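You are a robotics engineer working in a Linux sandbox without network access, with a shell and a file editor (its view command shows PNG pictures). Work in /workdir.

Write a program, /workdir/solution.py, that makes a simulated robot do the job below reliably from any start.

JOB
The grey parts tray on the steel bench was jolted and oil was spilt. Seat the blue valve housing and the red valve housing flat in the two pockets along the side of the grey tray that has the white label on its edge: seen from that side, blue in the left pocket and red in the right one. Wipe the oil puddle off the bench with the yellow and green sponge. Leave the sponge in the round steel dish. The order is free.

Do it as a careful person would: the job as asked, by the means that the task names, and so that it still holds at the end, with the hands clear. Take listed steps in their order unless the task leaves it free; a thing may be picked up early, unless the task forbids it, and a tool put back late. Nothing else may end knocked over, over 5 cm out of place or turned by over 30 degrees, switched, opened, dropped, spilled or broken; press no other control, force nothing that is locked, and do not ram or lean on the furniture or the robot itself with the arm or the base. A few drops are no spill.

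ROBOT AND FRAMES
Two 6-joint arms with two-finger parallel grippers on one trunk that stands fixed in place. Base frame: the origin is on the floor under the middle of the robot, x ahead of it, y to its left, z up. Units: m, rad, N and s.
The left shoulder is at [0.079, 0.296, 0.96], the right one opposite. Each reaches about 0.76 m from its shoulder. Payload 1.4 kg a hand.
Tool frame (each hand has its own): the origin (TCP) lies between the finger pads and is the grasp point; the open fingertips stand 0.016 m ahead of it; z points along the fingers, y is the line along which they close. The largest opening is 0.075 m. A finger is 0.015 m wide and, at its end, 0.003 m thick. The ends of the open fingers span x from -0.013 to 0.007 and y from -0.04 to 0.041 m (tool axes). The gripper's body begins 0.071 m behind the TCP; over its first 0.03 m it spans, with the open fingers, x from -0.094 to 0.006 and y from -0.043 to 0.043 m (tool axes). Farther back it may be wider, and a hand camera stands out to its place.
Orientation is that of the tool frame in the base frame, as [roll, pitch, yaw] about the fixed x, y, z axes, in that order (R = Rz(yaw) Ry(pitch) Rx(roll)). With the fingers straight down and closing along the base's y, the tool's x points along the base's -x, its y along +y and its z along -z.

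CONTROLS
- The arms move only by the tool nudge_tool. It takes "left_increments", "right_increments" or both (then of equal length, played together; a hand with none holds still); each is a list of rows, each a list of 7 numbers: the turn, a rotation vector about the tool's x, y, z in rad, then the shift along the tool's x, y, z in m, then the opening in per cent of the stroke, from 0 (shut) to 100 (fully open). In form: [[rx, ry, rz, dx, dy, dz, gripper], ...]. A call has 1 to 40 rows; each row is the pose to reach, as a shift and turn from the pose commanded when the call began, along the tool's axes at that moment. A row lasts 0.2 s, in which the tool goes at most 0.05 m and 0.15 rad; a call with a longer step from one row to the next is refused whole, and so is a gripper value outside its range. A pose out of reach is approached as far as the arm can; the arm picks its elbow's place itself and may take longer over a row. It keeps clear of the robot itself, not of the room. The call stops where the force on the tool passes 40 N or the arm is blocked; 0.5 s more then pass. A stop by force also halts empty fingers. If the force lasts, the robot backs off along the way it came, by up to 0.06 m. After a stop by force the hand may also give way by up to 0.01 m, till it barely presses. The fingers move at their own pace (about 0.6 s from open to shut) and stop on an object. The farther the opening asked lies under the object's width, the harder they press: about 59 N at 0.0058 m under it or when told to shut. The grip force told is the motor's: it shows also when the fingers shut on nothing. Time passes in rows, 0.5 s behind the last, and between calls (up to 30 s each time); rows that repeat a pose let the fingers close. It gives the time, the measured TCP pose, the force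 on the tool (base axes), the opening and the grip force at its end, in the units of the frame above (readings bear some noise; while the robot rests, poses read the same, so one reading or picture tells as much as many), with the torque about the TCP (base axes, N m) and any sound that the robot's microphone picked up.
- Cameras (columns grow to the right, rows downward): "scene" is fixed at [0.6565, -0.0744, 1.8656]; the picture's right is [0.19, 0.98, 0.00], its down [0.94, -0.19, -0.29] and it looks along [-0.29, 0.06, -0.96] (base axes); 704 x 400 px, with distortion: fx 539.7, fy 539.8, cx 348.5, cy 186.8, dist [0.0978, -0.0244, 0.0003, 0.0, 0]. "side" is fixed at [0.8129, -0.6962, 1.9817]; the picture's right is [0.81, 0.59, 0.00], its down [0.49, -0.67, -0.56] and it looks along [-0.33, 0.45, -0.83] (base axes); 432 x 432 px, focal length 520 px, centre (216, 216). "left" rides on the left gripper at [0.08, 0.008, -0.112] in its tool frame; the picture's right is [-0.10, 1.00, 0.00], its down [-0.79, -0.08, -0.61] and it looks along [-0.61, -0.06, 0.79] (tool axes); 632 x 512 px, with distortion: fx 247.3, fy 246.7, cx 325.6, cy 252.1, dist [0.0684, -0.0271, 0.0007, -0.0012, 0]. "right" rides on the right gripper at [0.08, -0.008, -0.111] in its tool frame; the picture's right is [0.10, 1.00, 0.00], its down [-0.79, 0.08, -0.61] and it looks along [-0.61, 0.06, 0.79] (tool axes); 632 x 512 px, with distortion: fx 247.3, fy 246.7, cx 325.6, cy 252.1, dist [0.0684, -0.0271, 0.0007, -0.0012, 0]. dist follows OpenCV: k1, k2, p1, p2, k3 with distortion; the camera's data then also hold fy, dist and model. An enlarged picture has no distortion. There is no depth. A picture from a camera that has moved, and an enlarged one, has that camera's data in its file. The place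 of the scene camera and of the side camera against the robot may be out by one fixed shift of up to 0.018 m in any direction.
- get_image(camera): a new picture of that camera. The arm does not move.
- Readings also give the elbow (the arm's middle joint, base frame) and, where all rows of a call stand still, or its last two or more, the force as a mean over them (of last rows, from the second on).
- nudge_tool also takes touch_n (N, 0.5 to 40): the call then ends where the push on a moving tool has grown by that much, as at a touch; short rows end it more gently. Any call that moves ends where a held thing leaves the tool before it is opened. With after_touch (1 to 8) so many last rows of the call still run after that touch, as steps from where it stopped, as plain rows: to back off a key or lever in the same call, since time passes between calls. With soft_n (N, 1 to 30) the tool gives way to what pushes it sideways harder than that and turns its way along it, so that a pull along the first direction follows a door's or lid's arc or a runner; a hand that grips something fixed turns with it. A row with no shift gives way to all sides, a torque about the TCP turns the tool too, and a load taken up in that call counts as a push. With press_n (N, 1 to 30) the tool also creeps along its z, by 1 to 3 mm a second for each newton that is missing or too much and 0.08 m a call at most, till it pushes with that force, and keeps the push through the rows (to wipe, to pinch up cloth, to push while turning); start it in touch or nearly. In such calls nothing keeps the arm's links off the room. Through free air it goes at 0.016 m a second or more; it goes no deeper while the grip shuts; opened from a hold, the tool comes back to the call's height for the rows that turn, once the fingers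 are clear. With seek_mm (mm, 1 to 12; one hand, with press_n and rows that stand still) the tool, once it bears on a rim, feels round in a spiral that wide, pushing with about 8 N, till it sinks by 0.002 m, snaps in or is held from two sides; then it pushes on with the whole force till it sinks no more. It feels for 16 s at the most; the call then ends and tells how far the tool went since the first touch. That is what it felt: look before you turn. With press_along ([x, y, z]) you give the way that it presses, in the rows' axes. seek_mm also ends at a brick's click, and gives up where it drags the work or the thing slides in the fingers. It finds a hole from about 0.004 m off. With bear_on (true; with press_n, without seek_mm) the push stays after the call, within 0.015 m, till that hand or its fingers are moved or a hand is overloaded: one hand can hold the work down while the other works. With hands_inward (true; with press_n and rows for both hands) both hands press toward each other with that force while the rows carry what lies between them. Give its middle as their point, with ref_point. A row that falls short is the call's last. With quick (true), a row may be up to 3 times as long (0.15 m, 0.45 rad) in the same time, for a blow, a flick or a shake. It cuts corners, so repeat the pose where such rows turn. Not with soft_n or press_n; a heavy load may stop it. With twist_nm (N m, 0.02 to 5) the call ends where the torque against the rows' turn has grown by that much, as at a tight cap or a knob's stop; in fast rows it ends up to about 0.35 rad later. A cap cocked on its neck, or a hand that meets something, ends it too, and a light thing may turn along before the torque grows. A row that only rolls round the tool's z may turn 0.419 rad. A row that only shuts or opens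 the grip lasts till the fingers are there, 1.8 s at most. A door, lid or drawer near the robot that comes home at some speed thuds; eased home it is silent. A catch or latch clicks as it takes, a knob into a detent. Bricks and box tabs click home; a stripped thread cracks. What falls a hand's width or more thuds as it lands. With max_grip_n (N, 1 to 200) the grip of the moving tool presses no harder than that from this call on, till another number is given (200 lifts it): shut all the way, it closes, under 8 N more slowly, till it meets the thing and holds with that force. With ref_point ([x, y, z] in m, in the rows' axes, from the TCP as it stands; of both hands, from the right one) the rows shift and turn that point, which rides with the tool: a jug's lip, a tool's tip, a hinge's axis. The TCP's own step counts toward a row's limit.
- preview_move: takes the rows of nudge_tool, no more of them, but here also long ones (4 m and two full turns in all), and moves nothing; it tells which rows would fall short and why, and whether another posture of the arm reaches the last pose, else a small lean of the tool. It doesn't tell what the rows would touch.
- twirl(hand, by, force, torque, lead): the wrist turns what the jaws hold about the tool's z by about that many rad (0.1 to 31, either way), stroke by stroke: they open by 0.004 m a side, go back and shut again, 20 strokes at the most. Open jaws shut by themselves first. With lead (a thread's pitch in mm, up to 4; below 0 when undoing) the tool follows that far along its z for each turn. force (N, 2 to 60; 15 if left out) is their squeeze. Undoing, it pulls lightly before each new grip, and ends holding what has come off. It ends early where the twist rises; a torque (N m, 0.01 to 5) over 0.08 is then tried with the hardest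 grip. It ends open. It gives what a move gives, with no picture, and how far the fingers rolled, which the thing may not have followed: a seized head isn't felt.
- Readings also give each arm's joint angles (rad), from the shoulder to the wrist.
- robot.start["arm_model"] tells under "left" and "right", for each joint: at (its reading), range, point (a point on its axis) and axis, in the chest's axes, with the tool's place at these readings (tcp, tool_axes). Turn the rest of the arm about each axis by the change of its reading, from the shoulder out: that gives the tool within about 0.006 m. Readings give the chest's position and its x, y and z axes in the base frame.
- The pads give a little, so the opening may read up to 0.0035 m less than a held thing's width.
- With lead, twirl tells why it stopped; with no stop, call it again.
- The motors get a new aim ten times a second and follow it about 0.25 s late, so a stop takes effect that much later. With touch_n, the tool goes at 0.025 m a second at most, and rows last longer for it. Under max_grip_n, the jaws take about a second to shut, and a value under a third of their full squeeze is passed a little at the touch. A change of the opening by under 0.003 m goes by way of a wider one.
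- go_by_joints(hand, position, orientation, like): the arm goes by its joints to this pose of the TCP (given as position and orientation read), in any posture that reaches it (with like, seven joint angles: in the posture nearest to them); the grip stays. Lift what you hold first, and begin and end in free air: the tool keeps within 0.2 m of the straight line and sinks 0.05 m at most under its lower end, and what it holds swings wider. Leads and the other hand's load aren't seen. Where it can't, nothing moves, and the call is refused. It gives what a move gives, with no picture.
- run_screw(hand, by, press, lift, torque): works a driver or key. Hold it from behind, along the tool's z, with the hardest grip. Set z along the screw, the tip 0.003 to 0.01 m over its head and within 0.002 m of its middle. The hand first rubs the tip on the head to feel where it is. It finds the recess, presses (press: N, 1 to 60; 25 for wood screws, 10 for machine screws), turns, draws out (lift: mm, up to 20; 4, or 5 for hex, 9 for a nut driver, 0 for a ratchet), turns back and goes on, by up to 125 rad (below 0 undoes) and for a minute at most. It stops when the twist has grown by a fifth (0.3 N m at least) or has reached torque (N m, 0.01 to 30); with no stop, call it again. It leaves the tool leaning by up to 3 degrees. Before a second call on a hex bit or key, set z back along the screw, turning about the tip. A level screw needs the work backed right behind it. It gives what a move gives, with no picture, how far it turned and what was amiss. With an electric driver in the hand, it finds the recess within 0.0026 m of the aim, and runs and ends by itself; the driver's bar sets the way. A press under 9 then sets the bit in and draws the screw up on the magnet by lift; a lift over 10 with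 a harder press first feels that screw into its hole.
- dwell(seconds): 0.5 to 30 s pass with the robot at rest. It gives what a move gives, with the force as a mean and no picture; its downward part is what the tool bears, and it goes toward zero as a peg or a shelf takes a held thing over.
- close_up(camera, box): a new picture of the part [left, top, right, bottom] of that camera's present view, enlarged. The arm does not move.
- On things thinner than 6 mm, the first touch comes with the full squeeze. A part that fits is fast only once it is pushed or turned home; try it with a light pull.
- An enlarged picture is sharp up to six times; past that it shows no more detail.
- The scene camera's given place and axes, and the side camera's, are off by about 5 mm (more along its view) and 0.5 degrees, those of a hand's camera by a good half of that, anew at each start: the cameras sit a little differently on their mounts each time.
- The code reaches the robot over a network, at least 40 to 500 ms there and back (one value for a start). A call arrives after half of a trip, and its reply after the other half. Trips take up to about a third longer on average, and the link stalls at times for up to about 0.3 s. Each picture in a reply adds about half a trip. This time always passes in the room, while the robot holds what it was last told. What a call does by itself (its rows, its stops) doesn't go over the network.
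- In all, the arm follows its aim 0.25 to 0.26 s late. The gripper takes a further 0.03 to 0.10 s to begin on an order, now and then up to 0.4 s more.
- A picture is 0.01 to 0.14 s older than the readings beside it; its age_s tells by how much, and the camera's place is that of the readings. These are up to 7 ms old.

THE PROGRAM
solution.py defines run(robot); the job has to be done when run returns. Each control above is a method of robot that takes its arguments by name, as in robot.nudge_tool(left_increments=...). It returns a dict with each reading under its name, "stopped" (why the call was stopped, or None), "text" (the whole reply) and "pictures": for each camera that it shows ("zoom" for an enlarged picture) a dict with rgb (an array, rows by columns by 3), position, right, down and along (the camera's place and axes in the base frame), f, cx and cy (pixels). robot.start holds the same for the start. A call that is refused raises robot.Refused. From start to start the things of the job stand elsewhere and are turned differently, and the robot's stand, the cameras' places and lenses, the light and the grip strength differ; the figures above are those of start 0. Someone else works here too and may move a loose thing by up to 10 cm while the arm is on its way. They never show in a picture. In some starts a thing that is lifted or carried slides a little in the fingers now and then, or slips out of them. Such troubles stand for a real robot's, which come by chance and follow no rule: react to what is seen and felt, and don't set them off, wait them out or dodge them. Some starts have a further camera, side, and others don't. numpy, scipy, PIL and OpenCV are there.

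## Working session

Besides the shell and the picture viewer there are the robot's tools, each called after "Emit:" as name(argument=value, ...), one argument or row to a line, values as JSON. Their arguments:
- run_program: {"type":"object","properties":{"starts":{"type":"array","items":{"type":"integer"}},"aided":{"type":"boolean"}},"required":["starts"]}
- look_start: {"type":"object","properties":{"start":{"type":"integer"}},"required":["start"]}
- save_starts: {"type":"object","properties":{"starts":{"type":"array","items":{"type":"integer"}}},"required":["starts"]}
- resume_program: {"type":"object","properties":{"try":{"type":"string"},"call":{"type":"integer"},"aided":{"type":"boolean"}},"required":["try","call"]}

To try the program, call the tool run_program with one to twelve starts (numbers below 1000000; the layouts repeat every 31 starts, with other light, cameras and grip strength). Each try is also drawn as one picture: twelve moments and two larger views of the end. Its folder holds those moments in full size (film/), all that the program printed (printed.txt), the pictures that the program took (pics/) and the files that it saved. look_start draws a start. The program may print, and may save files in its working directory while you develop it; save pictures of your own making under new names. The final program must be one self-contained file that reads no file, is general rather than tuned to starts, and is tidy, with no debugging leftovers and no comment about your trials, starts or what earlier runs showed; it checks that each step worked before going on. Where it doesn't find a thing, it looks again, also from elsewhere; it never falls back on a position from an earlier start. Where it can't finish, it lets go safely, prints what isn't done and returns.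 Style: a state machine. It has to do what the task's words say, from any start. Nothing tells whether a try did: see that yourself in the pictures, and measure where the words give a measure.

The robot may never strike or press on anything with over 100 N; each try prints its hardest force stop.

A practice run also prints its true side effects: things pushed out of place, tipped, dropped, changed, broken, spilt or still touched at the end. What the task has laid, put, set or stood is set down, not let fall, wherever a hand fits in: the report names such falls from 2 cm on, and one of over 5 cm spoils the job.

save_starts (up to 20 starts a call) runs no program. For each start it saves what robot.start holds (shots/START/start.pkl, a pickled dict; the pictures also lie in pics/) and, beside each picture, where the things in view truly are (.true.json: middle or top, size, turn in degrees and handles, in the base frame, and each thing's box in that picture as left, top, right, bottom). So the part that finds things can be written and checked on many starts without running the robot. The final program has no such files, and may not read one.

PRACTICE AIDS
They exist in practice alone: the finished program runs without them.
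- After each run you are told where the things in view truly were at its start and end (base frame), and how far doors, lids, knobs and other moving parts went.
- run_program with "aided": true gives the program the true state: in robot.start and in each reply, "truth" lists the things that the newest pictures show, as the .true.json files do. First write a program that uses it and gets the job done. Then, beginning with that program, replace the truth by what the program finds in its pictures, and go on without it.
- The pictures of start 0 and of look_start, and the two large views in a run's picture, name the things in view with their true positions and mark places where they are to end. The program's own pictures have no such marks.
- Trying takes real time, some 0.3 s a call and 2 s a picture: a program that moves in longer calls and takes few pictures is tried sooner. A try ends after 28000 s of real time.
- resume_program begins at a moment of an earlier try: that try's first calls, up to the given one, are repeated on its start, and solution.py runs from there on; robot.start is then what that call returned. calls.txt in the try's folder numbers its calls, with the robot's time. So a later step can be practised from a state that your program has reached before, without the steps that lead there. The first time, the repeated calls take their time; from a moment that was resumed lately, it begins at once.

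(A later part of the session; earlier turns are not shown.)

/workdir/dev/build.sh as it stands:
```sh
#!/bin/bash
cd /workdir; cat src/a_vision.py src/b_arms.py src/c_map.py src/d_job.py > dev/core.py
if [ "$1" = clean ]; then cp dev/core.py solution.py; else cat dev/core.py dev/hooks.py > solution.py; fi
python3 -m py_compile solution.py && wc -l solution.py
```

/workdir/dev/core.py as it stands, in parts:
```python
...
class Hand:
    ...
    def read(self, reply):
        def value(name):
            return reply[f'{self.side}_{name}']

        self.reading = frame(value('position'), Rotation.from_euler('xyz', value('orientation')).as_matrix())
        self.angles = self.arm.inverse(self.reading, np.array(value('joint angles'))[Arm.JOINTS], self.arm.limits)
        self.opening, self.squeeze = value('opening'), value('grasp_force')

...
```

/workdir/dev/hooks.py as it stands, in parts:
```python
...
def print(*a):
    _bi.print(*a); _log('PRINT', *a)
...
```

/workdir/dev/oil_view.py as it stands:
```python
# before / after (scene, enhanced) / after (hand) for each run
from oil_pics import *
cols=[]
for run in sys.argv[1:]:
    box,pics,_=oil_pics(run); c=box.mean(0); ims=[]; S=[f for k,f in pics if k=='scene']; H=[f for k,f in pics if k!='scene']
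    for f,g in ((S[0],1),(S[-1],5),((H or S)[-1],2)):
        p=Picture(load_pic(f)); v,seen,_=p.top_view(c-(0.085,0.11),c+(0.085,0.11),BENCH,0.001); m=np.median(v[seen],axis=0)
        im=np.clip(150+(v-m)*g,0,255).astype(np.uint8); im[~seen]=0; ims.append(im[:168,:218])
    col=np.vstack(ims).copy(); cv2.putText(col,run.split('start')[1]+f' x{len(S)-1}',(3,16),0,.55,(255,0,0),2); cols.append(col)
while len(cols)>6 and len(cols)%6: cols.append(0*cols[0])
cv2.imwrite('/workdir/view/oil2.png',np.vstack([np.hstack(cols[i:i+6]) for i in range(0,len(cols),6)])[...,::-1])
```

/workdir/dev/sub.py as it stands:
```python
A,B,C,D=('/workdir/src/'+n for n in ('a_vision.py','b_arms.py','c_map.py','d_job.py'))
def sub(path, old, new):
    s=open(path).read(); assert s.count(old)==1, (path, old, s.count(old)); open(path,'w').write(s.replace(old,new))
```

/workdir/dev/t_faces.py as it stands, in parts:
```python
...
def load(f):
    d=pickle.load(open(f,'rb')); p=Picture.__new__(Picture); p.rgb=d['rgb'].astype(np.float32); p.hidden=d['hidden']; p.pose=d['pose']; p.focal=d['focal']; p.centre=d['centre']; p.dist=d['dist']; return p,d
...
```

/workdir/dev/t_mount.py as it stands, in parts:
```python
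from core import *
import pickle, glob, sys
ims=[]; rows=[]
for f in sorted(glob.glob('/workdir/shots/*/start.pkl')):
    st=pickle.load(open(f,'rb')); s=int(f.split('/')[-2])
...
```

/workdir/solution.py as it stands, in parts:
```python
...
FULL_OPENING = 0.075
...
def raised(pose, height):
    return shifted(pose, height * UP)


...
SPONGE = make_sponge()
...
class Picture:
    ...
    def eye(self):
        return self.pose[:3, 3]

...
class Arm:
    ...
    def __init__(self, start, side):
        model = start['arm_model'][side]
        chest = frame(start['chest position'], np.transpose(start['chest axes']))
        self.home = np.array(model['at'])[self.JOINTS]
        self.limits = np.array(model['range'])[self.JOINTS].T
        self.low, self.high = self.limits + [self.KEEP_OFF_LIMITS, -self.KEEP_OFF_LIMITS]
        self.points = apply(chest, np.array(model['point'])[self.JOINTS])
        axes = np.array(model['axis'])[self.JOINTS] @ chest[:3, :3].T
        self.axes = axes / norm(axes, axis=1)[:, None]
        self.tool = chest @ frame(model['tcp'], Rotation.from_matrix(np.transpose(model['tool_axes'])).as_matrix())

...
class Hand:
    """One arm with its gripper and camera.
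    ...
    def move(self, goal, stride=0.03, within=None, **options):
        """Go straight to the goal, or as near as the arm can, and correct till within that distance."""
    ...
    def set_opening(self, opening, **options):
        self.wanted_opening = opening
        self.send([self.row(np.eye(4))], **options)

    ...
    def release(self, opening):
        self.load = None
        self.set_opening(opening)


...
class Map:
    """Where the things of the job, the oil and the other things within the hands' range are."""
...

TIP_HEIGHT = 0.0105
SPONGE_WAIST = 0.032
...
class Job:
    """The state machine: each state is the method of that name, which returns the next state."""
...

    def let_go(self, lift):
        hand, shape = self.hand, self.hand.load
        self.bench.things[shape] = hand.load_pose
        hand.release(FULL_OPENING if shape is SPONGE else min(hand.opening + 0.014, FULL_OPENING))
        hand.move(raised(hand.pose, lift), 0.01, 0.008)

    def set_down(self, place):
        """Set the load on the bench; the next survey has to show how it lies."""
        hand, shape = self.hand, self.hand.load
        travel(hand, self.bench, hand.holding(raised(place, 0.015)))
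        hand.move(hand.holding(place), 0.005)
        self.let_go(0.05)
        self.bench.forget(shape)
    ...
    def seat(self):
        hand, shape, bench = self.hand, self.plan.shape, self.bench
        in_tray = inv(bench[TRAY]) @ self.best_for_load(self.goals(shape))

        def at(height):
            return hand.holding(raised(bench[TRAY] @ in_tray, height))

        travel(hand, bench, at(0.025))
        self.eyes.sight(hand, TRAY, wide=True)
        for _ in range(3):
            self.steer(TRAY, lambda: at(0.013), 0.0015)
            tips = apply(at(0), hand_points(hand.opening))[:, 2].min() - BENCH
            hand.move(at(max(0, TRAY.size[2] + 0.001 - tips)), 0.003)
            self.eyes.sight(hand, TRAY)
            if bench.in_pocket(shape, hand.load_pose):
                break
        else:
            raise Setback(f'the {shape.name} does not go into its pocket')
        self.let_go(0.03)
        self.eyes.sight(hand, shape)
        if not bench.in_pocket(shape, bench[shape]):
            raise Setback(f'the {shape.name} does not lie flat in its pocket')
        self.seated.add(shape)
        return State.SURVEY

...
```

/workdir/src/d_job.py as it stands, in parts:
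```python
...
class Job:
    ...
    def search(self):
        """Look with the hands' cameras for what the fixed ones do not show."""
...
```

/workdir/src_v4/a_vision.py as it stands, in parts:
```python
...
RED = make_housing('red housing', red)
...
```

```bash
cd /workdir/dev; python3 oil_view.py 023_start124 023_start125 023_start126 023_start127 023_start128 023_start129 023_start130 023_start131; cd ..; sed -n '/STATE APPROACH/,/STATE WIPE/p' runs/023_start129/log.txt | grep -v "   map\|others\|   oil\|fit" | cut -c1-175 | head -120
```

```text
[ 12   17.4] STATE APPROACH blue housing
[ 13   24.9]  move left 8 (446.0,92.5,890.4) yaw-143.2 tilt0.4 miss [-0.2  0.6 -1.1] 0.5 F [-10.2, 5.2, -2.4] open 0.075 0.1  
[ 14   24.9]    err left [-2.2 -8.7  1.3] [-1.1 -2.4 -0.3]
[ 14   24.9]    plan left blue housing  (447.9,93.1,800.0) yaw-143.5 tilt0.0 tool (446.3,92.0,826.5) yaw-143.5 tilt0.0 open 0.054 base 0.0 0.1   0.1s
[ 15   27.5]  move left 5 (447.9,92.1,853.0) yaw-143.2 tilt0.6 miss [1.7 0.2 3. ] 0.7 F [0.4, -0.8, 0.9] open 0.054 0.1  
[ 16   28.6]  move left 1 (446.2,91.8,848.0) yaw-143.6 tilt0.3 miss [-0.  -0.1 -2. ] 0.3 F [3.4, -0.8, 0.9] open 0.054 0.0  
[ 17   28.6]    err left [-2.9 -8.   1.1] [-2.2 -3.5 -0.5]
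[ 17   28.6] STATE PICK blue housing
[ 18   30.7]  move left 3 (445.9,92.1,825.8) yaw-143.4 tilt0.1 miss [-0.3  0.2 -0.7] 0.2 F [-3.1, 1.8, 0.4] open 0.054 0.0  
[ 19   30.7]    err left [-1.9 -7.   0.6] [-2.3 -3.3 -0.3]
[ 20   32.7]  grip (0,) 0.0271 56.9 (446.8,92.8,824.1) yaw-143.3 tilt0.4 
[ 21   34.3]  move left 4 (446.9,93.9,838.7) yaw-143.2 tilt0.6 miss [ 0.1  1.1 -3.4] 0.2 F [1.7, 0.2, -2.5] open 0.0271 57.0  
[ 22   34.3]    load s0.95 c0.90 (448.0,94.0,814.8) yaw-143.4 tilt0.1 inhand [-1.1 -0.7 23.9] dturn [ 0.2 -0.1  0.2]
[ 22   34.3] STATE SEAT blue housing
[ 23   36.0]  move left 2 (445.9,94.0,851.8) yaw-143.3 tilt0.8 miss [-1.   0.1 -1.9] 0.2 F [0.2, 0.2, -3.1] open 0.0271 56.7  
[ 24   40.4]  move left 18 (469.9,274.8,854.8) yaw117.9 tilt1.1 miss [ 1.3 -0.9 -1. ] 0.1 F [6.1, -1.1, -1.1] open 0.0271 56.9  
[ 25   42.2]  move left 5 (474.1,324.1,856.8) yaw90.6 tilt0.3 miss [-0.8 -2.  -0.1] 0.4 F [0.7, -1.2, -1.5] open 0.0271 56.7  
[ 26   42.2]    load s0.91 c0.90 (474.2,323.5,832.6) yaw90.6 tilt1.0 inhand [-0.6 -0.1 24.2] dturn [ 0.3 -0.6 -0.2]
[ 26   42.2]    err left [ 0.2 -5.3 -0.7] [-2.2 -3.9 -0.4]
[ 27   44.6]  move left 2 (474.2,324.5,845.2) yaw90.3 tilt1.1 miss [ 0.  -0.9 -0. ] 0.3 F [0.6, 0.5, -0.3] open 0.0271 56.9  
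[ 28   44.6]    load s0.96 c0.94 (474.1,324.9,821.1) yaw90.0 tilt0.5 inhand [ 0.  -0.1 24.2] dturn [-0.   0.3  0.3]
[ 28   44.6]    err left [ 0.2 -3.5 -1. ] [-2.  -4.  -0.2]
[ 29   47.0]  move left 4 (474.8,325.0,833.2) yaw90.6 tilt0.8 miss [0.6 0.1 0.1] 0.3 F [-0.5, 0.2, 0.5] open 0.0271 56.9  
[ 30   47.0]    load s0.96 c0.93 (474.5,327.0,811.3) yaw90.6 tilt1.2 inhand [ 1.8 -0.5 22. ] dturn [-0.2  1.5 -0.3]
[ 30   47.0]    err left [ 0.4 -3.8 -0.5] [-1.9 -3.9 -0.3]
[ 30   47.0]    inpocket True [ 1.5 -0.4  3.7] corner 4.5 tilt 1.3
[ 31   49.0]  grip (0.0411,) 0.0413 0.0 (474.8,324.6,833.5) yaw90.6 tilt0.7 
[ 32   50.6]  move left 4 (476.4,325.2,867.1) yaw90.6 tilt0.9 miss [1.6 0.6 3.6] 0.3 F [6.9, -1.3, -1.7] open 0.0413 0.0  
[ 33   50.6]    err left [ 0.2 -4.1 -0.5] [-2.  -3.8 -0.3]
[ 33   50.6]    inpocket True [ 0.5 -0.3  0.7] corner 1.7 tilt 1.8
[ 33   50.6] STATE SURVEY blue housing
[ 34   52.4]  move left 1 (476.4,324.1,878.3) yaw90.5 tilt0.8 miss [ 0.2 -0.8  1.2] 0.1 F [-1.2, 0.1, -2.6] open 0.0413 0.1  
[ 35   56.8]  move left 18 (282.0,441.7,969.1) yaw-168.0 tilt2.2 miss [-2.1  0.7 -0.5] 0.4 F [3.6, 1.3, 0.4] open 0.0413 0.1  
[ 36   59.0]  move left 6 (219.7,480.4,1001.0) yaw-134.1 tilt0.5 miss [-0.3  0.4  1. ] 0.5 F [-2.1, -3.2, -3.4] open 0.0413 0.1  
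[ 37   59.0] STATE CHOOSE blue housing
[ 37   59.0]    plan left red housing  (580.8,84.1,800.0) yaw13.0 tilt0.0 tool (574.7,82.7,824.7) yaw-167.0 tilt36.0 open 0.054 base 31.0 34.0   2.5s
[ 37   59.0]    plan right sponge  (466.4,-32.5,800.0) yaw32.2 tilt0.0 tool (463.4,-34.4,826.6) yaw-147.8 tilt12.0 open 0.075 base 7.4 11.6   0.2s
[ 37   59.0] STATE APPROACH red housing
[ 38   67.2]  move left 18 (554.5,79.3,881.5) yaw-167.3 tilt35.8 miss [-3.   0.6 -2.5] 0.3 F [-10.2, 5.5, -1.7] open 0.075 0.1  
[ 39   67.2]    err left [-5.  -4.7  6.6] [-4.1 -1.4 -0.9]
[ 39   67.2]    plan left red housing  (580.8,84.1,800.0) yaw13.0 tilt0.0 tool (574.7,82.7,824.7) yaw-167.0 tilt36.0 open 0.054 base 31.0 31.6   1.8s
[ 40   71.0]  move left 2 (576.8,82.1,861.6) yaw-166.9 tilt36.4 miss [ 2.2 -0.6  3.4] 0.6 F [-10.1, 6.5, -0.5] open 0.054 0.1  
[ 41   72.2]  move left 2 (575.6,82.9,849.3) yaw-166.7 tilt36.1 miss [1.  0.2 1.1] 0.3 F [-1.2, 0.6, 1.8] open 0.054 0.0  
[ 42   72.2]    err left [-4.6 -7.6  5.7] [-2.2 -1.4 -0.9]
[ 42   72.2] STATE PICK red housing
[ 43   74.1]  move left 3 (577.5,81.6,829.8) yaw-166.6 tilt36.5 miss [ 2.8 -1.1  5.1] 0.6 F [4.3, -2.8, 1.1] open 0.054 0.0  
[ 44   75.2]  move left 1 (574.6,82.7,824.9) yaw-167.2 tilt36.1 miss [-0.1  0.   0.2] 0.2 F [-5.0, 2.1, -0.1] open 0.054 0.0  
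[ 45   75.2]    err left [-4.9 -7.9  4.8] [-2.  -1.8 -0.7]
[ 46   77.0]  grip (0,) 0.0274 57.1 (574.2,82.1,824.1) yaw-167.2 tilt36.5 
[ 47   78.6]  move left 4 (570.6,83.8,831.0) yaw-168.1 tilt35.1 miss [ -3.6   1.7 -11.1] 1.8 F [-1.8, 0.3, -2.6] open 0.0274 56.8  
[ 48   79.8]  move left 2 (571.8,83.3,837.0) yaw-167.2 tilt35.9 miss [-2.4  1.2 -5.1] 0.7 F [-4.4, 1.5, -2.4] open 0.0274 57.3  
[ 49   79.8]    load s0.84 c0.72 (577.0,84.3,813.3) yaw13.1 tilt0.9 inhand [ 9.6 -0.5 22.2] dturn [ 0.3  0.2 -0. ]
[ 49   79.8] STATE SEAT red housing
[ 50   81.6]  move left 2 (571.4,83.4,850.0) yaw-167.4 tilt35.6 miss [-0.4  0.1 -2. ] 0.3 F [6.0, -3.0, -2.9] open 0.0274 57.2  
[ 51   86.0]  move left 18 (474.0,236.8,857.8) yaw90.0 tilt36.9 miss [ 0.1 -0.3  1.2] 0.6 F [-2.6, -0.2, -1.8] open 0.0274 56.9  
[ 52   86.0]    load s0.88 c0.72 (474.1,230.2,832.7) yaw-89.1 tilt1.2 inhand [ 9.8 -0.3 24. ] dturn [-0.7 -0.4 -0.1]
[ 52   86.0]    err left [-0.1 -3.   4.8] [-1.6 -4.7 -0.1]
[ 53   89.5]  move left 2 (473.4,237.1,846.2) yaw90.0 tilt36.4 miss [-0.5 -0.8  0. ] 0.2 F [-7.1, -0.4, 0.5] open 0.0274 56.8  
[ 54   89.5]    load s0.96 c0.73 (473.0,230.9,821.8) yaw-90.3 tilt0.1 inhand [ 9.5 -0.4 23.3] dturn [0.5 0.  0.3]
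[ 54   89.5]    err left [ 0.6 -1.4  3.3] [-1.5 -4.8  0.2]
[ 55   92.1]  move left 5 (474.1,238.3,831.8) yaw90.6 tilt36.3 miss [ 0.3  0.6 -0.6] 0.1 F [3.6, 0.2, 1.0] open 0.0274 57.1  
[ 56   92.1]    load s0.76 c0.73 (473.6,230.8,806.9) yaw-89.8 tilt0.1 inhand [ 8.7 -0.5 24.5] dturn [ 0.  -0.1  0.2]
[ 56   92.1]    err left [ 0.6 -1.8  3.6] [-1.4 -4.7  0.1]
[ 56   92.1]    inpocket True [-1.1 -0.1 -0.8] corner -0.7 tilt 0.1
[ 57   98.7]  grip (0.0414,) 0.0286 0.1 (473.9,237.7,831.9) yaw90.7 tilt36.2 
[ 58  100.3]  move left 4 (476.6,238.3,864.1) yaw90.5 tilt36.3 miss [2.7 0.6 2.2] 0.5 F [-0.4, 0.0, -2.9] open 0.0414 0.0  
[ 59  100.3]    err left [-5.5 -1.9  3.4] [-1.5 -4.6 -1.4]
[ 59  100.3]    inpocket True [-0.   3.  -1.4] corner -1.1 tilt 0.6
[ 59  100.3] STATE SURVEY red housing
[ 60  102.0]  move left 1 (472.6,238.0,875.3) yaw88.8 tilt36.3 miss [ 2.1 -0.2  1.4] 0.2 F [-0.3, 0.8, -2.8] open 0.0414 0.0  
[ 61  106.5]  move left 18 (291.1,412.2,964.3) yaw-171.9 tilt13.3 miss [ 0.4 -0.1 -0.8] 0.9 F [3.0, 0.8, -1.4] open 0.0414 0.0  
[ 62  108.7]  move left 7 (220.5,479.9,998.7) yaw-134.4 tilt0.5 miss [ 0.5 -0.1 -1.3] 0.5 F [-2.7, -2.7, -3.5] open 0.0414 0.0  
[ 63  108.7] STATE CHOOSE red housing
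[ 63  108.7]    plan right sponge  (466.4,-32.4,800.0) yaw32.3 tilt0.0 tool (463.4,-34.4,826.6) yaw-147.7 tilt12.0 open 0.075 base 7.4 11.6   0.2s
[ 63  108.7] STATE APPROACH sponge
[ 64  114.3]  move right 18 (456.5,-40.0,892.2) yaw-147.9 tilt11.9 miss [-1.5 -2.3  1.3] 0.2 F [-9.8, -7.2, -2.4] open 0.075 0.0  
[ 65  114.3]    err right [ 1.2 -5.2 -1.7] [ 1.7  0.1 -1. ]
[ 65  114.3]    plan right sponge  (466.4,-32.4,800.0) yaw32.3 tilt0.0 tool (463.4,-34.4,826.6) yaw-147.7 tilt12.0 open 0.075 base 7.4 7.5   0.2s
[ 66  117.0]  move right 5 (464.3,-34.6,861.9) yaw-147.7 tilt12.1 miss [ 1.  -0.2  1.8] 0.4 F [-9.4, -7.2, -0.7] open 0.075 0.1  
[ 67  117.0]    err right [ 0.8 -5.1 -2.2] [ 1.3  0.2 -1. ]
[ 67  117.0] STATE PICK sponge
[ 68  119.4]  move right 5 (464.6,-35.0,825.8) yaw-147.7 tilt12.1 miss [ 1.3 -0.6 -0.8] 0.3 F [5.5, 3.7, 2.0] open 0.075 0.0  
[ 69  123.5]  grip (0.032,) 0.0372 9.2 (462.8,-34.0,823.1) yaw-147.4 tilt11.6 
[ 70  125.2]  move right 4 (464.1,-34.9,839.4) yaw-147.5 tilt11.6 miss [ 1.3 -0.9 -1.7] 0.2 F [0.7, 0.6, -3.0] open 0.0357 9.3  
[ 71  125.2]    load s0.38 c1.00 (466.4,-33.5,813.6) yaw32.5 tilt0.5 inhand [ 2.6  0.  25.8] dturn [ 0. -0. -0.]
[ 71  125.2] STATE WIPE sponge
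```

View /workdir/view/oil2.png

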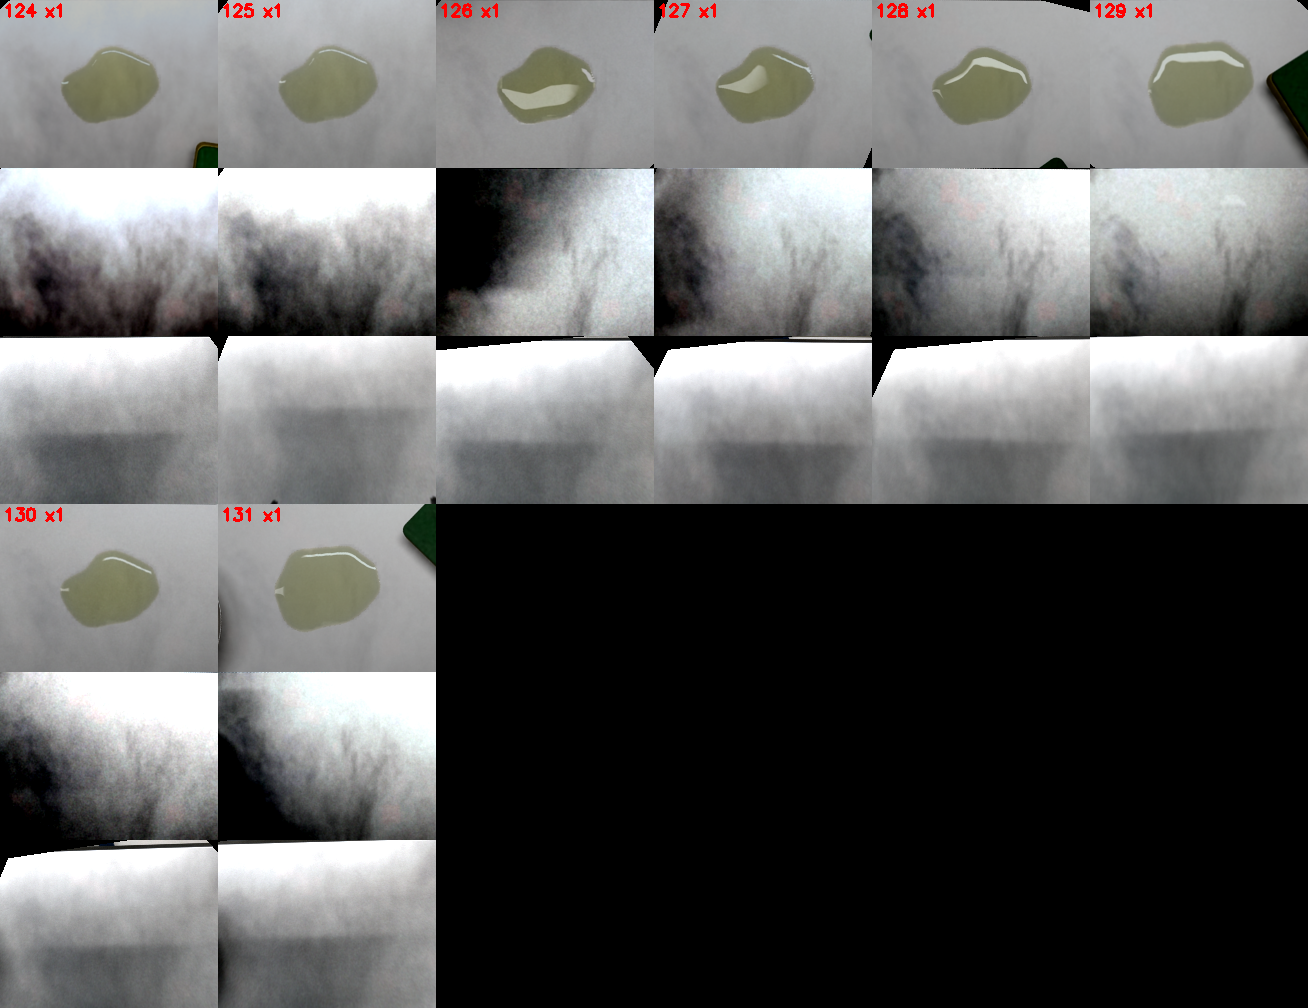

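```bash
cd /workdir; python3 - <<'E'
import glob,re
rows=[]
for f in sorted(glob.glob('runs/0[12]*/log.txt')):
    if int(f[5:8])<12: continue
    L=open(f).read().split('\n'); st=''
    for i,l in enumerate(L):
        if 'STATE' in l: st=l.split('STATE')[1].split()[0]
        m=re.search(r'grip \(([\d.]+),\) ([\d.]+) ([\d.-]+) \(.*?,([\d.]+)\) yaw\S+ tilt([\d.]+)',l)
        if m and st=='SEAT':
            w,o,F,z,t=map(float,m.groups())
            inp=[x for x in L[i-3:i] if 'inpocket' in x]
            rows.append((f[5:-8],w,o,z,t,inp[-1].split('inpocket')[1] if inp else ''))
print(len(rows))
for r in rows:
    if r[2]<r[1]-0.002 or r[4]>20: print(r)
E
```

```text
106
('013_start18', 0.0416, 0.0416, 833.8, 24.9, ' True [ 1.5 -0.9  0.7] corner 1.2 tilt 0.9')
('013_start30', 0.0416, 0.0416, 834.0, 29.2, ' True [3.2 0.7 1.4] corner 1.9 tilt 0.9')
('014_start68', 0.0415, 0.0286, 832.0, 11.9, ' True [ 0.2  0.1 -0.4] corner 0.2 tilt 1.1')
('014_start75', 0.0413, 0.0413, 834.2, 20.3, ' True [-0.3 -0.8  1.6] corner 1.8 tilt 0.3')
('014_start81', 0.0416, 0.0289, 832.4, 28.1, ' True [-0.6 -0.   1.4] corner 1.7 tilt 0.5')
('015_start81', 0.0416, 0.0414, 833.6, 29.0, ' True [-2.2 -0.1  3.5] corner 4.0 tilt 1.0')
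('015_start82', 0.0415, 0.0413, 833.3, 20.1, ' True [-1.4  0.1 -1.5] corner -1.1 tilt 0.6')
('017_start83', 0.0416, 0.0287, 832.5, 19.5, ' True [-0.1  0.1  2.9] corner 3.0 tilt 0.2')
('017_start88', 0.0416, 0.0416, 834.2, 20.5, ' True [ 1.4 -0.5  2.4] corner 2.8 tilt 0.6')
('018_start101', 0.0415, 0.0415, 832.1, 28.2, ' True [ 0.2 -0.8  2.7] corner 2.9 tilt 0.5')
('019_start105', 0.0415, 0.0415, 833.6, 20.8, ' True [-2.2 -0.1 -0. ] corner 0.3 tilt 0.6')
('021_start122', 0.0732, 0.0733, 832.7, 28.1, ' True [ 0.4 -1.1 -0.3] corner -0.2 tilt 0.3')
('023_start129', 0.0414, 0.0286, 831.9, 36.2, ' True [-1.1 -0.1 -0.8] corner -0.7 tilt 0.1')
```

```bash
cd /workdir/dev; python3 - <<'E'
from sub import *
sub(D,'''    def let_go(self, lift):
        hand, shape = self.hand, self.hand.load
        self.bench.things[shape] = hand.load_pose
        hand.release(FULL_OPENING if shape is SPONGE else min(hand.opening + 0.014, FULL_OPENING))
        hand.move(raised(hand.pose, lift), 0.01, 0.008)
''','''    def let_go(self, lift):
        """Open the fingers and lift them; if a pocket's rim keeps them from opening, open them a little higher."""
        hand, shape, width = self.hand, self.hand.load, self.hand.opening
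        opening = FULL_OPENING if shape is SPONGE else min(width + 0.014, FULL_OPENING)
        self.bench.things[shape] = hand.load_pose
        hand.release(opening)
        if shape is not SPONGE and hand.opening < width + 0.004:
            hand.set_opening(0)
            hand.move(raised(hand.pose, 0.003), 0.002)
            hand.set_opening(opening)
        hand.move(raised(hand.pose, lift), 0.01, 0.008)
''')
E
./build.sh; cd ..; sed -i 's/^TIP_HEIGHT = 0.0105/TIP_HEIGHT = 0.0080/; s/TRAY.size\[2\] + 0.001 - tips/TRAY.size[2] - 0.001 - tips/' solution.py
cat >> solution.py <<'E'
_undone = Job.undone
Job.undone = lambda self: [u for u in _undone(self) if u[0] is not SPONGE]
E
```

```text
1810 solution.py
```

Emit:
run_program(
  starts=[129,124,128],
)

```text
start 129: the program ran to its end; ended at 156 s after 81 calls; force stops 0; side effects: sponge was laid on the spill, not wiped over it; picture: runs/024_start129/film.png
truly, at the start (base frame, m): valve housing middle [0.447, 0.097, 0.811], turned 36.0 degrees; grey tray first pocket top [0.474, 0.327, 0.808], turned -90.0 degrees; valve housing middle [0.58, 0.088, 0.811], turned -167.0 degrees; grey tray second pocket top [0.474, 0.233, 0.808], turned -90.0 degrees; sponge middle [0.466, -0.027, 0.816]; screw dish top [0.516, -0.407, 0.814], turned 167.0 degrees; part tray middle [0.51, 0.28, 0.808], turned -90.0 degrees; valve housing middle [0.546, 0.233, 0.819], turned -90.0 degrees; valve housing middle [0.546, 0.327, 0.819], turned -90.0 degrees
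truly, at the end (base frame, m): valve housing middle [0.474, 0.328, 0.819], turned -90.0 degrees; grey tray first pocket top [0.474, 0.327, 0.808], turned -90.0 degrees; valve housing middle [0.473, 0.233, 0.819], turned -90.0 degrees; grey tray second pocket top [0.474, 0.233, 0.808], turned -90.0 degrees; sponge middle [0.466, -0.027, 0.816]; screw dish top [0.516, -0.407, 0.814], turned 167.0 degrees; steel parts dish middle [0.516, -0.407, 0.821], turned 167.0 degrees; part tray middle [0.51, 0.28, 0.808], turned -90.0 degrees; valve housing middle [0.546, 0.327, 0.819], turned -90.0 degrees
truly, parts that move: cell lamp switch turns from 0 (shut) to 90 (open) degrees: 90 at the start, 90 to 90 on the way, 90 at the end; start button slides from 0 (shut) to 4 (open) mm: -0 at the start, -0 to -0 on the way, -0 at the end; reset button slides from 0 (shut) to 4 (open) mm: -0 at the start, -0 to -0 on the way, -0 at the end
The job is done.
calls 81 clock 155.3 cpu 51

start 124: the program ran to its end; ended at 91 s after 64 calls; force stops 0; side effects: sponge was laid on the spill, not wiped over it; picture: runs/024_start124/film.png
truly, at the start (base frame, m): valve housing middle [0.395, 0.166, 0.811], turned 96.0 degrees; grey tray first pocket top [0.474, 0.377, 0.808], turned -90.0 degrees; valve housing middle [0.529, 0.125, 0.811], turned -106.0 degrees; grey tray second pocket top [0.474, 0.283, 0.808], turned -90.0 degrees; sponge middle [0.557, 0.019, 0.816]; screw dish top [0.523, -0.407, 0.814], turned -76.0 degrees; part tray middle [0.51, 0.33, 0.808], turned -90.0 degrees; valve housing middle [0.546, 0.377, 0.819], turned -90.0 degrees; valve housing middle [0.546, 0.283, 0.819], turned -90.0 degrees
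truly, at the end (base frame, m): valve housing middle [0.473, 0.378, 0.819], turned -89.0 degrees; grey tray first pocket top [0.471, 0.377, 0.808], turned -89.0 degrees; valve housing middle [0.472, 0.281, 0.819], turned -90.0 degrees; grey tray second pocket top [0.472, 0.283, 0.808], turned -89.0 degrees; sponge middle [0.557, 0.019, 0.816]; screw dish top [0.523, -0.407, 0.814], turned -76.0 degrees; steel parts dish middle [0.523, -0.407, 0.821], turned -76.0 degrees; part tray middle [0.508, 0.33, 0.808], turned -89.0 degrees; valve housing middle [0.544, 0.377, 0.819], turned -89.0 degrees; valve housing middle [0.544, 0.283, 0.819], turned -89.0 degrees
truly, parts that move: cell lamp switch turns from 0 (shut) to 90 (open) degrees: 90 at the start, 90 to 90 on the way, 90 at the end; start button slides from 0 (shut) to 4 (open) mm: -0 at the start, -0 to -0 on the way, -0 at the end; reset button slides from 0 (shut) to 4 (open) mm: -0 at the start, -0 to -0 on the way, -0 at the end
The job is done.
calls 64 clock 90.9 cpu 30

start 128: the program ran to its end; ended at 96 s after 64 calls; force stops 0; side effects: sponge was laid on the spill, not wiped over it; picture: runs/024_start128/film.png
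truly, at the start (base frame, m): valve housing middle [0.418, 0.092, 0.811], turned -47.0 degrees; grey tray first pocket top [0.424, 0.327, 0.808], turned -90.0 degrees; valve housing middle [0.525, 0.107, 0.811], turned -32.0 degrees; grey tray second pocket top [0.424, 0.233, 0.808], turned -90.0 degrees; sponge middle [0.526, -0.065, 0.816]; screw dish top [0.399, -0.374, 0.814], turned 126.0 degrees; valve housing middle [0.496, 0.233, 0.819], turned -90.0 degrees; part tray middle [0.46, 0.28, 0.808], turned -90.0 degrees; steel parts dish middle [0.399, -0.374, 0.821], turned 126.0 degrees; valve housing middle [0.496, 0.327, 0.819], turned -90.0 degrees; code reader middle [0.674, -0.199, 0.883], turned -160.0 degrees; part tray middle [0.662, 0.1, 0.808], turned -92.0 degrees; dust plug middle [0.695, 0.065, 0.835], turned -92.0 degrees; dust plug middle [0.698, 0.159, 0.835], turned -92.0 degrees; valve housing middle [0.7, 0.146, 0.819], turned -92.0 degrees; valve housing middle [0.696, 0.052, 0.819], turned -92.0 degrees
truly, at the end (base frame, m): valve housing middle [0.42, 0.328, 0.819], turned -90.0 degrees; grey tray first pocket top [0.419, 0.327, 0.808], turned -90.0 degrees; valve housing middle [0.42, 0.233, 0.819], turned -90.0 degrees; grey tray second pocket top [0.418, 0.233, 0.808], turned -90.0 degrees; sponge middle [0.526, -0.065, 0.816]; screw dish top [0.399, -0.374, 0.814], turned 126.0 degrees; steel parts dish middle [0.399, -0.374, 0.821], turned 126.0 degrees; valve housing middle [0.492, 0.326, 0.819], turned -90.0 degrees; part tray middle [0.455, 0.28, 0.808], turned -90.0 degrees; valve housing middle [0.491, 0.233, 0.819], turned -90.0 degrees; tools drawer middle [0.483, -0.399, 0.647], slid to 0.0 (shut 0.0, open 0.4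)
truly, parts that move: tools drawer slides from 0 (shut) to 400 (open) mm: 0 at the start, 0 to 0 on the way, 0 at the end; cell lamp switch turns from 0 (shut) to 90 (open) degrees: 90 at the start, 90 to 90 on the way, 90 at the end; start button slides from 0 (shut) to 4 (open) mm: -0 at the start, -0 to -0 on the way, -0 at the end; reset button slides from 0 (shut) to 4 (open) mm: -0 at the start, -0 to -0 on the way, -0 at the end; shuttle switch turns from 0 (shut) to 90 (open) degrees: 0 at the start, 0 to 0 on the way, 0 at the end
The job is done.
calls 64 clock 95.7 cpu 29
```

```bash
cd /workdir; for s in 129 124 128; do echo == $s; grep -A7 -B1 "grip (0.04" runs/024_start$s/log.txt | grep -v "fit\|map\|others\|   oil" | cut -c1-150; done
```

```text
== 129
[ 29   57.6]    inpocket True [ 0.1 -0.   0.8] corner 1.0 tilt 0.4
[ 30   59.5]  grip (0.0414,) 0.0415 0.1 (473.4,326.8,831.9) yaw90.1 tilt2.2 
[ 31   61.0]  move left 4 (477.3,327.2,866.0) yaw89.9 tilt1.5 miss [3.9 0.4 4.1] 0.8 F [2.7, -0.4, -2.0] open 0.0415 0.1  
[ 32   61.0]    err left [-1.2 -4.9 -1.6] [-2.1 -5.1 -0.2]
[ 32   61.0]    inpocket True [2.  0.6 0.6] corner 1.8 tilt 2.0
[ 32   61.0] STATE SURVEY blue housing
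[ 33   63.0]  move left 2 (475.5,325.6,882.4) yaw90.0 tilt0.6 miss [-0.5 -0.3  1.7] 0.2 F [-4.5, 0.6, -2.8] open 0.0415 0.0  
--
[ 53  110.8]  move left 3 (458.6,126.4,823.0) yaw179.6 tilt31.9 miss [-2.5  1.5 -1.7] 0.5 F [-3.3, 1.4, 0.8] open 0.0274 57.0  
[ 54  112.4]  grip (0.0414,) 0.0415 0.0 (460.8,124.9,823.5) yaw179.7 tilt32.3 
[ 55  114.4]  move left 6 (461.6,124.8,877.5) yaw179.8 tilt32.7 miss [ 0.8 -0.1  4. ] 0.5 F [1.7, -0.8, -1.4] open 0.0415 0.1  
[ 55  114.4] STATE SURVEY red housing
[ 56  118.2]  move left 15 (217.3,480.5,1000.4) yaw-133.8 tilt0.6 miss [-2.7  0.5  0.4] 0.7 F [-3.2, -3.5, -3.4] open 0.0415 0.0  
--
[ 75  146.6]    inpocket True [0.6 0.5 1.3] corner 1.6 tilt 0.6
[ 76  148.5]  grip (0.0416,) 0.0415 0.0 (470.9,230.2,837.4) yaw-90.1 tilt3.9 
[ 77  150.1]  move left 4 (473.1,230.7,869.0) yaw-90.0 tilt4.5 miss [2.2 0.5 1.6] 0.6 F [-0.5, 0.2, -1.2] open 0.0415 0.1  
[ 78  150.1]    err left [-3.  -3.2  3.9] [-2.2 -3.2 -0.6]
[ 78  150.1]    inpocket True [-1.3  0.8  0.8] corner 1.7 tilt 1.7
[ 78  150.1] STATE SURVEY red housing
[ 79  152.0]  move left 1 (474.3,229.5,880.5) yaw-90.0 tilt4.4 miss [ 1.6 -0.4  1.2] 0.1 F [-1.7, 0.6, -1.4] open 0.0415 0.2  
== 124
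[ 29   38.5]    inpocket True [-1.5  0.1  3.3] corner 3.4 tilt 0.4
[ 30   40.2]  grip (0.0415,) 0.0416 0.1 (472.7,276.4,832.3) yaw-89.4 tilt0.5 
[ 31   41.6]  move left 4 (474.3,276.7,864.1) yaw-89.5 tilt0.7 miss [1.6 0.3 1.8] 0.4 F [2.2, -0.3, -3.0] open 0.0416 0.1  
[ 32   41.6]    err left [-1.6 -3.6  0.6] [-0.5 -0.9 -0.3]
[ 32   41.6]    inpocket True [-2.9  0.1  1. ] corner 2.0 tilt 1.7
[ 32   41.6] STATE SURVEY red housing
[ 33   43.0]  move left 2 (475.5,275.5,880.2) yaw-89.3 tilt0.6 miss [ 0.8 -0.8  1.3] 0.4 F [-0.4, -1.3, -2.5] open 0.0416 0.0  
--
[ 57   80.7]    inpocket True [ 0.9 -1.1  1. ] corner 1.5 tilt 0.8
[ 58   82.0]  grip (0.0413,) 0.0414 0.0 (475.6,376.9,831.6) yaw90.2 tilt2.1 
[ 59   83.4]  move left 4 (474.7,376.1,863.6) yaw90.1 tilt2.1 miss [-0.9 -0.8  2. ] 0.2 F [0.5, -0.7, -2.0] open 0.0414 0.0  
[ 60   83.4]    err left [ 1.7 -3.4 -0.1] [-0.6 -1.3 -1. ]
[ 60   83.4]    inpocket True [ 1.6 -1.9  0.4] corner 1.3 tilt 1.6
[ 60   83.4] STATE SURVEY blue housing
[ 61   84.9]  move left 2 (477.0,376.8,880.0) yaw89.6 tilt2.0 miss [-0.4  0.2  1.7] 0.0 F [0.1, -0.1, -1.9] open 0.0414 0.1  
== 128
[ 31   42.7]    inpocket True [1.8 0.3 2.1] corner 2.7 tilt 1.0
[ 32   44.2]  grip (0.0414,) 0.0414 0.0 (426.7,322.3,831.4) yaw89.5 tilt2.9 
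[ 33   45.6]  move left 4 (425.9,322.2,863.8) yaw89.6 tilt2.5 miss [-0.8 -0.1  2.4] 0.4 F [0.0, -0.3, -1.9] open 0.0414 0.1  
[ 34   45.6]    err left [ 2.8 -7.5  2.5] [ 0.7 -4.1 -3.1]
[ 34   45.6]    inpocket True [ 1.8 -0.5  0.9] corner 1.9 tilt 1.8
[ 34   45.6] STATE SURVEY blue housing
[ 35   47.2]  move left 2 (427.6,322.0,880.6) yaw89.2 tilt3.3 miss [-0.1 -0.3  1.9] 0.0 F [-0.2, 0.2, -2.6] open 0.0414 0.1  
--
[ 57   85.3]    inpocket True [-0.7 -0.1  1.2] corner 1.2 tilt 0.1
[ 58   86.8]  grip (0.0416,) 0.0416 0.1 (423.6,229.3,832.2) yaw89.2 tilt11.3 
[ 59   88.2]  move left 4 (423.9,229.3,864.4) yaw89.2 tilt11.2 miss [0.3 0.  2.2] 0.2 F [3.7, -0.1, -1.6] open 0.0416 0.1  
[ 60   88.2]    err left [ 2.7 -9.7  2. ] [ 0.4 -3.7 -2.1]
[ 60   88.2]    inpocket True [-2.9 -1.  -3.7] corner -2.9 tilt 1.5
[ 60   88.2] STATE SURVEY red housing
[ 61   89.6]  move left 1 (426.2,229.6,876.1) yaw90.1 tilt11.3 miss [-0.6  0.6  2.2] 0.1 F [0.1, -0.1, -2.0] open 0.0416 0.0  
```

```bash
cd /workdir; sed -n 52,60p runs/023_start129/calls.txt | cut -c1-200; dev/build.sh clean; cat >> solution.py <<'E'


def run(robot):
    class R:
        Refused = robot.Refused
        nudge_tool = staticmethod(robot.nudge_tool)
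        start = dict(robot.start)
    import pickle
    old = pickle.load(open('/workdir/shots/5/start.pkl', 'rb'))
    R.start.setdefault('arm_model', old['arm_model'])
    for k in ('chest position', 'chest axes'): R.start.setdefault(k, old[k])
    R.start['pictures'] = old['pictures']
    Hand.find_mount_error = lambda self: np.eye(4)
    job = Job.__new__(Job); job.bench = Map(); hand = job.hand = Hand(R, 'left')
    hand.load, hand.in_hand, hand.wanted_opening = RED, np.eye(4), 0
    send = hand.send
    def logged(rows, **o):
        r = send(rows, **o); print(len(rows), round(hand.wanted_opening, 4), hand.opening, hand.squeeze, hand.reading[:3, 3].round(4)); return r
    hand.send = logged
    print(hand.opening, hand.reading[:3, 3].round(4))
    job.let_go(0.03)
E
python3 - <<'E'
import pickle,pprint
d=pickle.load(open('/workdir/shots/5/start.pkl','rb'))
s=open('/workdir/solution.py').read()
s=s.replace("    import pickle\n    old = pickle.load(open('/workdir/shots/5/start.pkl', 'rb'))\n","    old = "+repr({k:d[k] for k in ('arm_model','chest position','chest axes')})+"\n")
s=s.replace("    R.start['pictures'] = old['pictures']\n","    R.start['pictures'] = robot.get_image(camera='left')['pictures']\n")
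open('/workdir/solution.py','w').write(s)
E
python3 -m py_compile solution.py
```

```text
52 86.3 s get_image
53 89.5 s nudge_tool
54 89.8 s close_up
55 92.1 s nudge_tool
56 92.4 s close_up
57 98.7 s nudge_tool
58 100.3 s nudge_tool
59 100.6 s close_up
60 102.0 s nudge_tool
1684 solution.py
```

Emit:
resume_program(
  try="023_start129",
  call=56,
)

```text
start 129: the program ran to its end; ended at 104 s after 6 calls; force stops 0; side effects: sponge was laid on the spill, not wiped over it; picture: runs/025_start129/film.png
truly, at the start (base frame, m): valve housing middle [0.447, 0.097, 0.811], turned 36.0 degrees; grey tray first pocket top [0.474, 0.327, 0.808], turned -90.0 degrees; valve housing middle [0.58, 0.088, 0.811], turned -167.0 degrees; grey tray second pocket top [0.474, 0.233, 0.808], turned -90.0 degrees; sponge middle [0.466, -0.027, 0.816]; screw dish top [0.516, -0.407, 0.814], turned 167.0 degrees; part tray middle [0.51, 0.28, 0.808], turned -90.0 degrees; valve housing middle [0.546, 0.233, 0.819], turned -90.0 degrees; valve housing middle [0.546, 0.327, 0.819], turned -90.0 degrees
truly, at the end (base frame, m): valve housing middle [0.474, 0.327, 0.819], turned -90.0 degrees; grey tray first pocket top [0.474, 0.327, 0.808], turned -90.0 degrees; valve housing middle [0.476, 0.235, 0.819], turned 90.0 degrees; grey tray second pocket top [0.474, 0.233, 0.808], turned -90.0 degrees; sponge middle [0.466, -0.027, 0.816]; screw dish top [0.516, -0.407, 0.814], turned 167.0 degrees; part tray middle [0.51, 0.28, 0.808], turned -90.0 degrees; valve housing middle [0.546, 0.233, 0.819], turned -90.0 degrees; valve housing middle [0.546, 0.327, 0.819], turned -90.0 degrees; part tray middle [0.712, 0.1, 0.808], turned -92.0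 degrees; dust plug middle [0.748, 0.159, 0.835], turned -92.0 degrees; valve housing middle [0.75, 0.146, 0.819], turned -92.0 degrees; dust plug middle [0.745, 0.065, 0.835], turned -92.0 degrees; cell lamp switch middle [0.695, 0.482, 0.867], turned to 90.0 degrees (shut 0.0, open 90.0); valve housing middle [0.746, 0.052, 0.819], turned -92.0 degrees; steel parts dish middle [0.516, -0.407, 0.821], turned 167.0 degrees
truly, parts that move: cell lamp switch turns from 0 (shut) to 90 (open) degrees: 90 at the start, 90 to 90 on the way, 90 at the end; start button slides from 0 (shut) to 4 (open) mm: -0 at the start, -0 to -0 on the way, -0 at the end; reset button slides from 0 (shut) to 4 (open) mm: -0 at the start, -0 to -0 on the way, -0 at the end
0.0274 [0.4735 0.2392 0.8283]
1 0.0414 0.0286 0.1 [0.4734 0.2392 0.8283]
1 0 0.0274 56.4 [0.4734 0.239  0.8283]
2 0 0.0274 56.8 [0.4747 0.2394 0.8311]
1 0.0414 0.0414 0.1 [0.4748 0.2393 0.8312]
4 0.0414 0.0414 0.1 [0.4743 0.239  0.8576]
```

```bash
cd /workdir; dev/build.sh
```

```text
1810 solution.py
```

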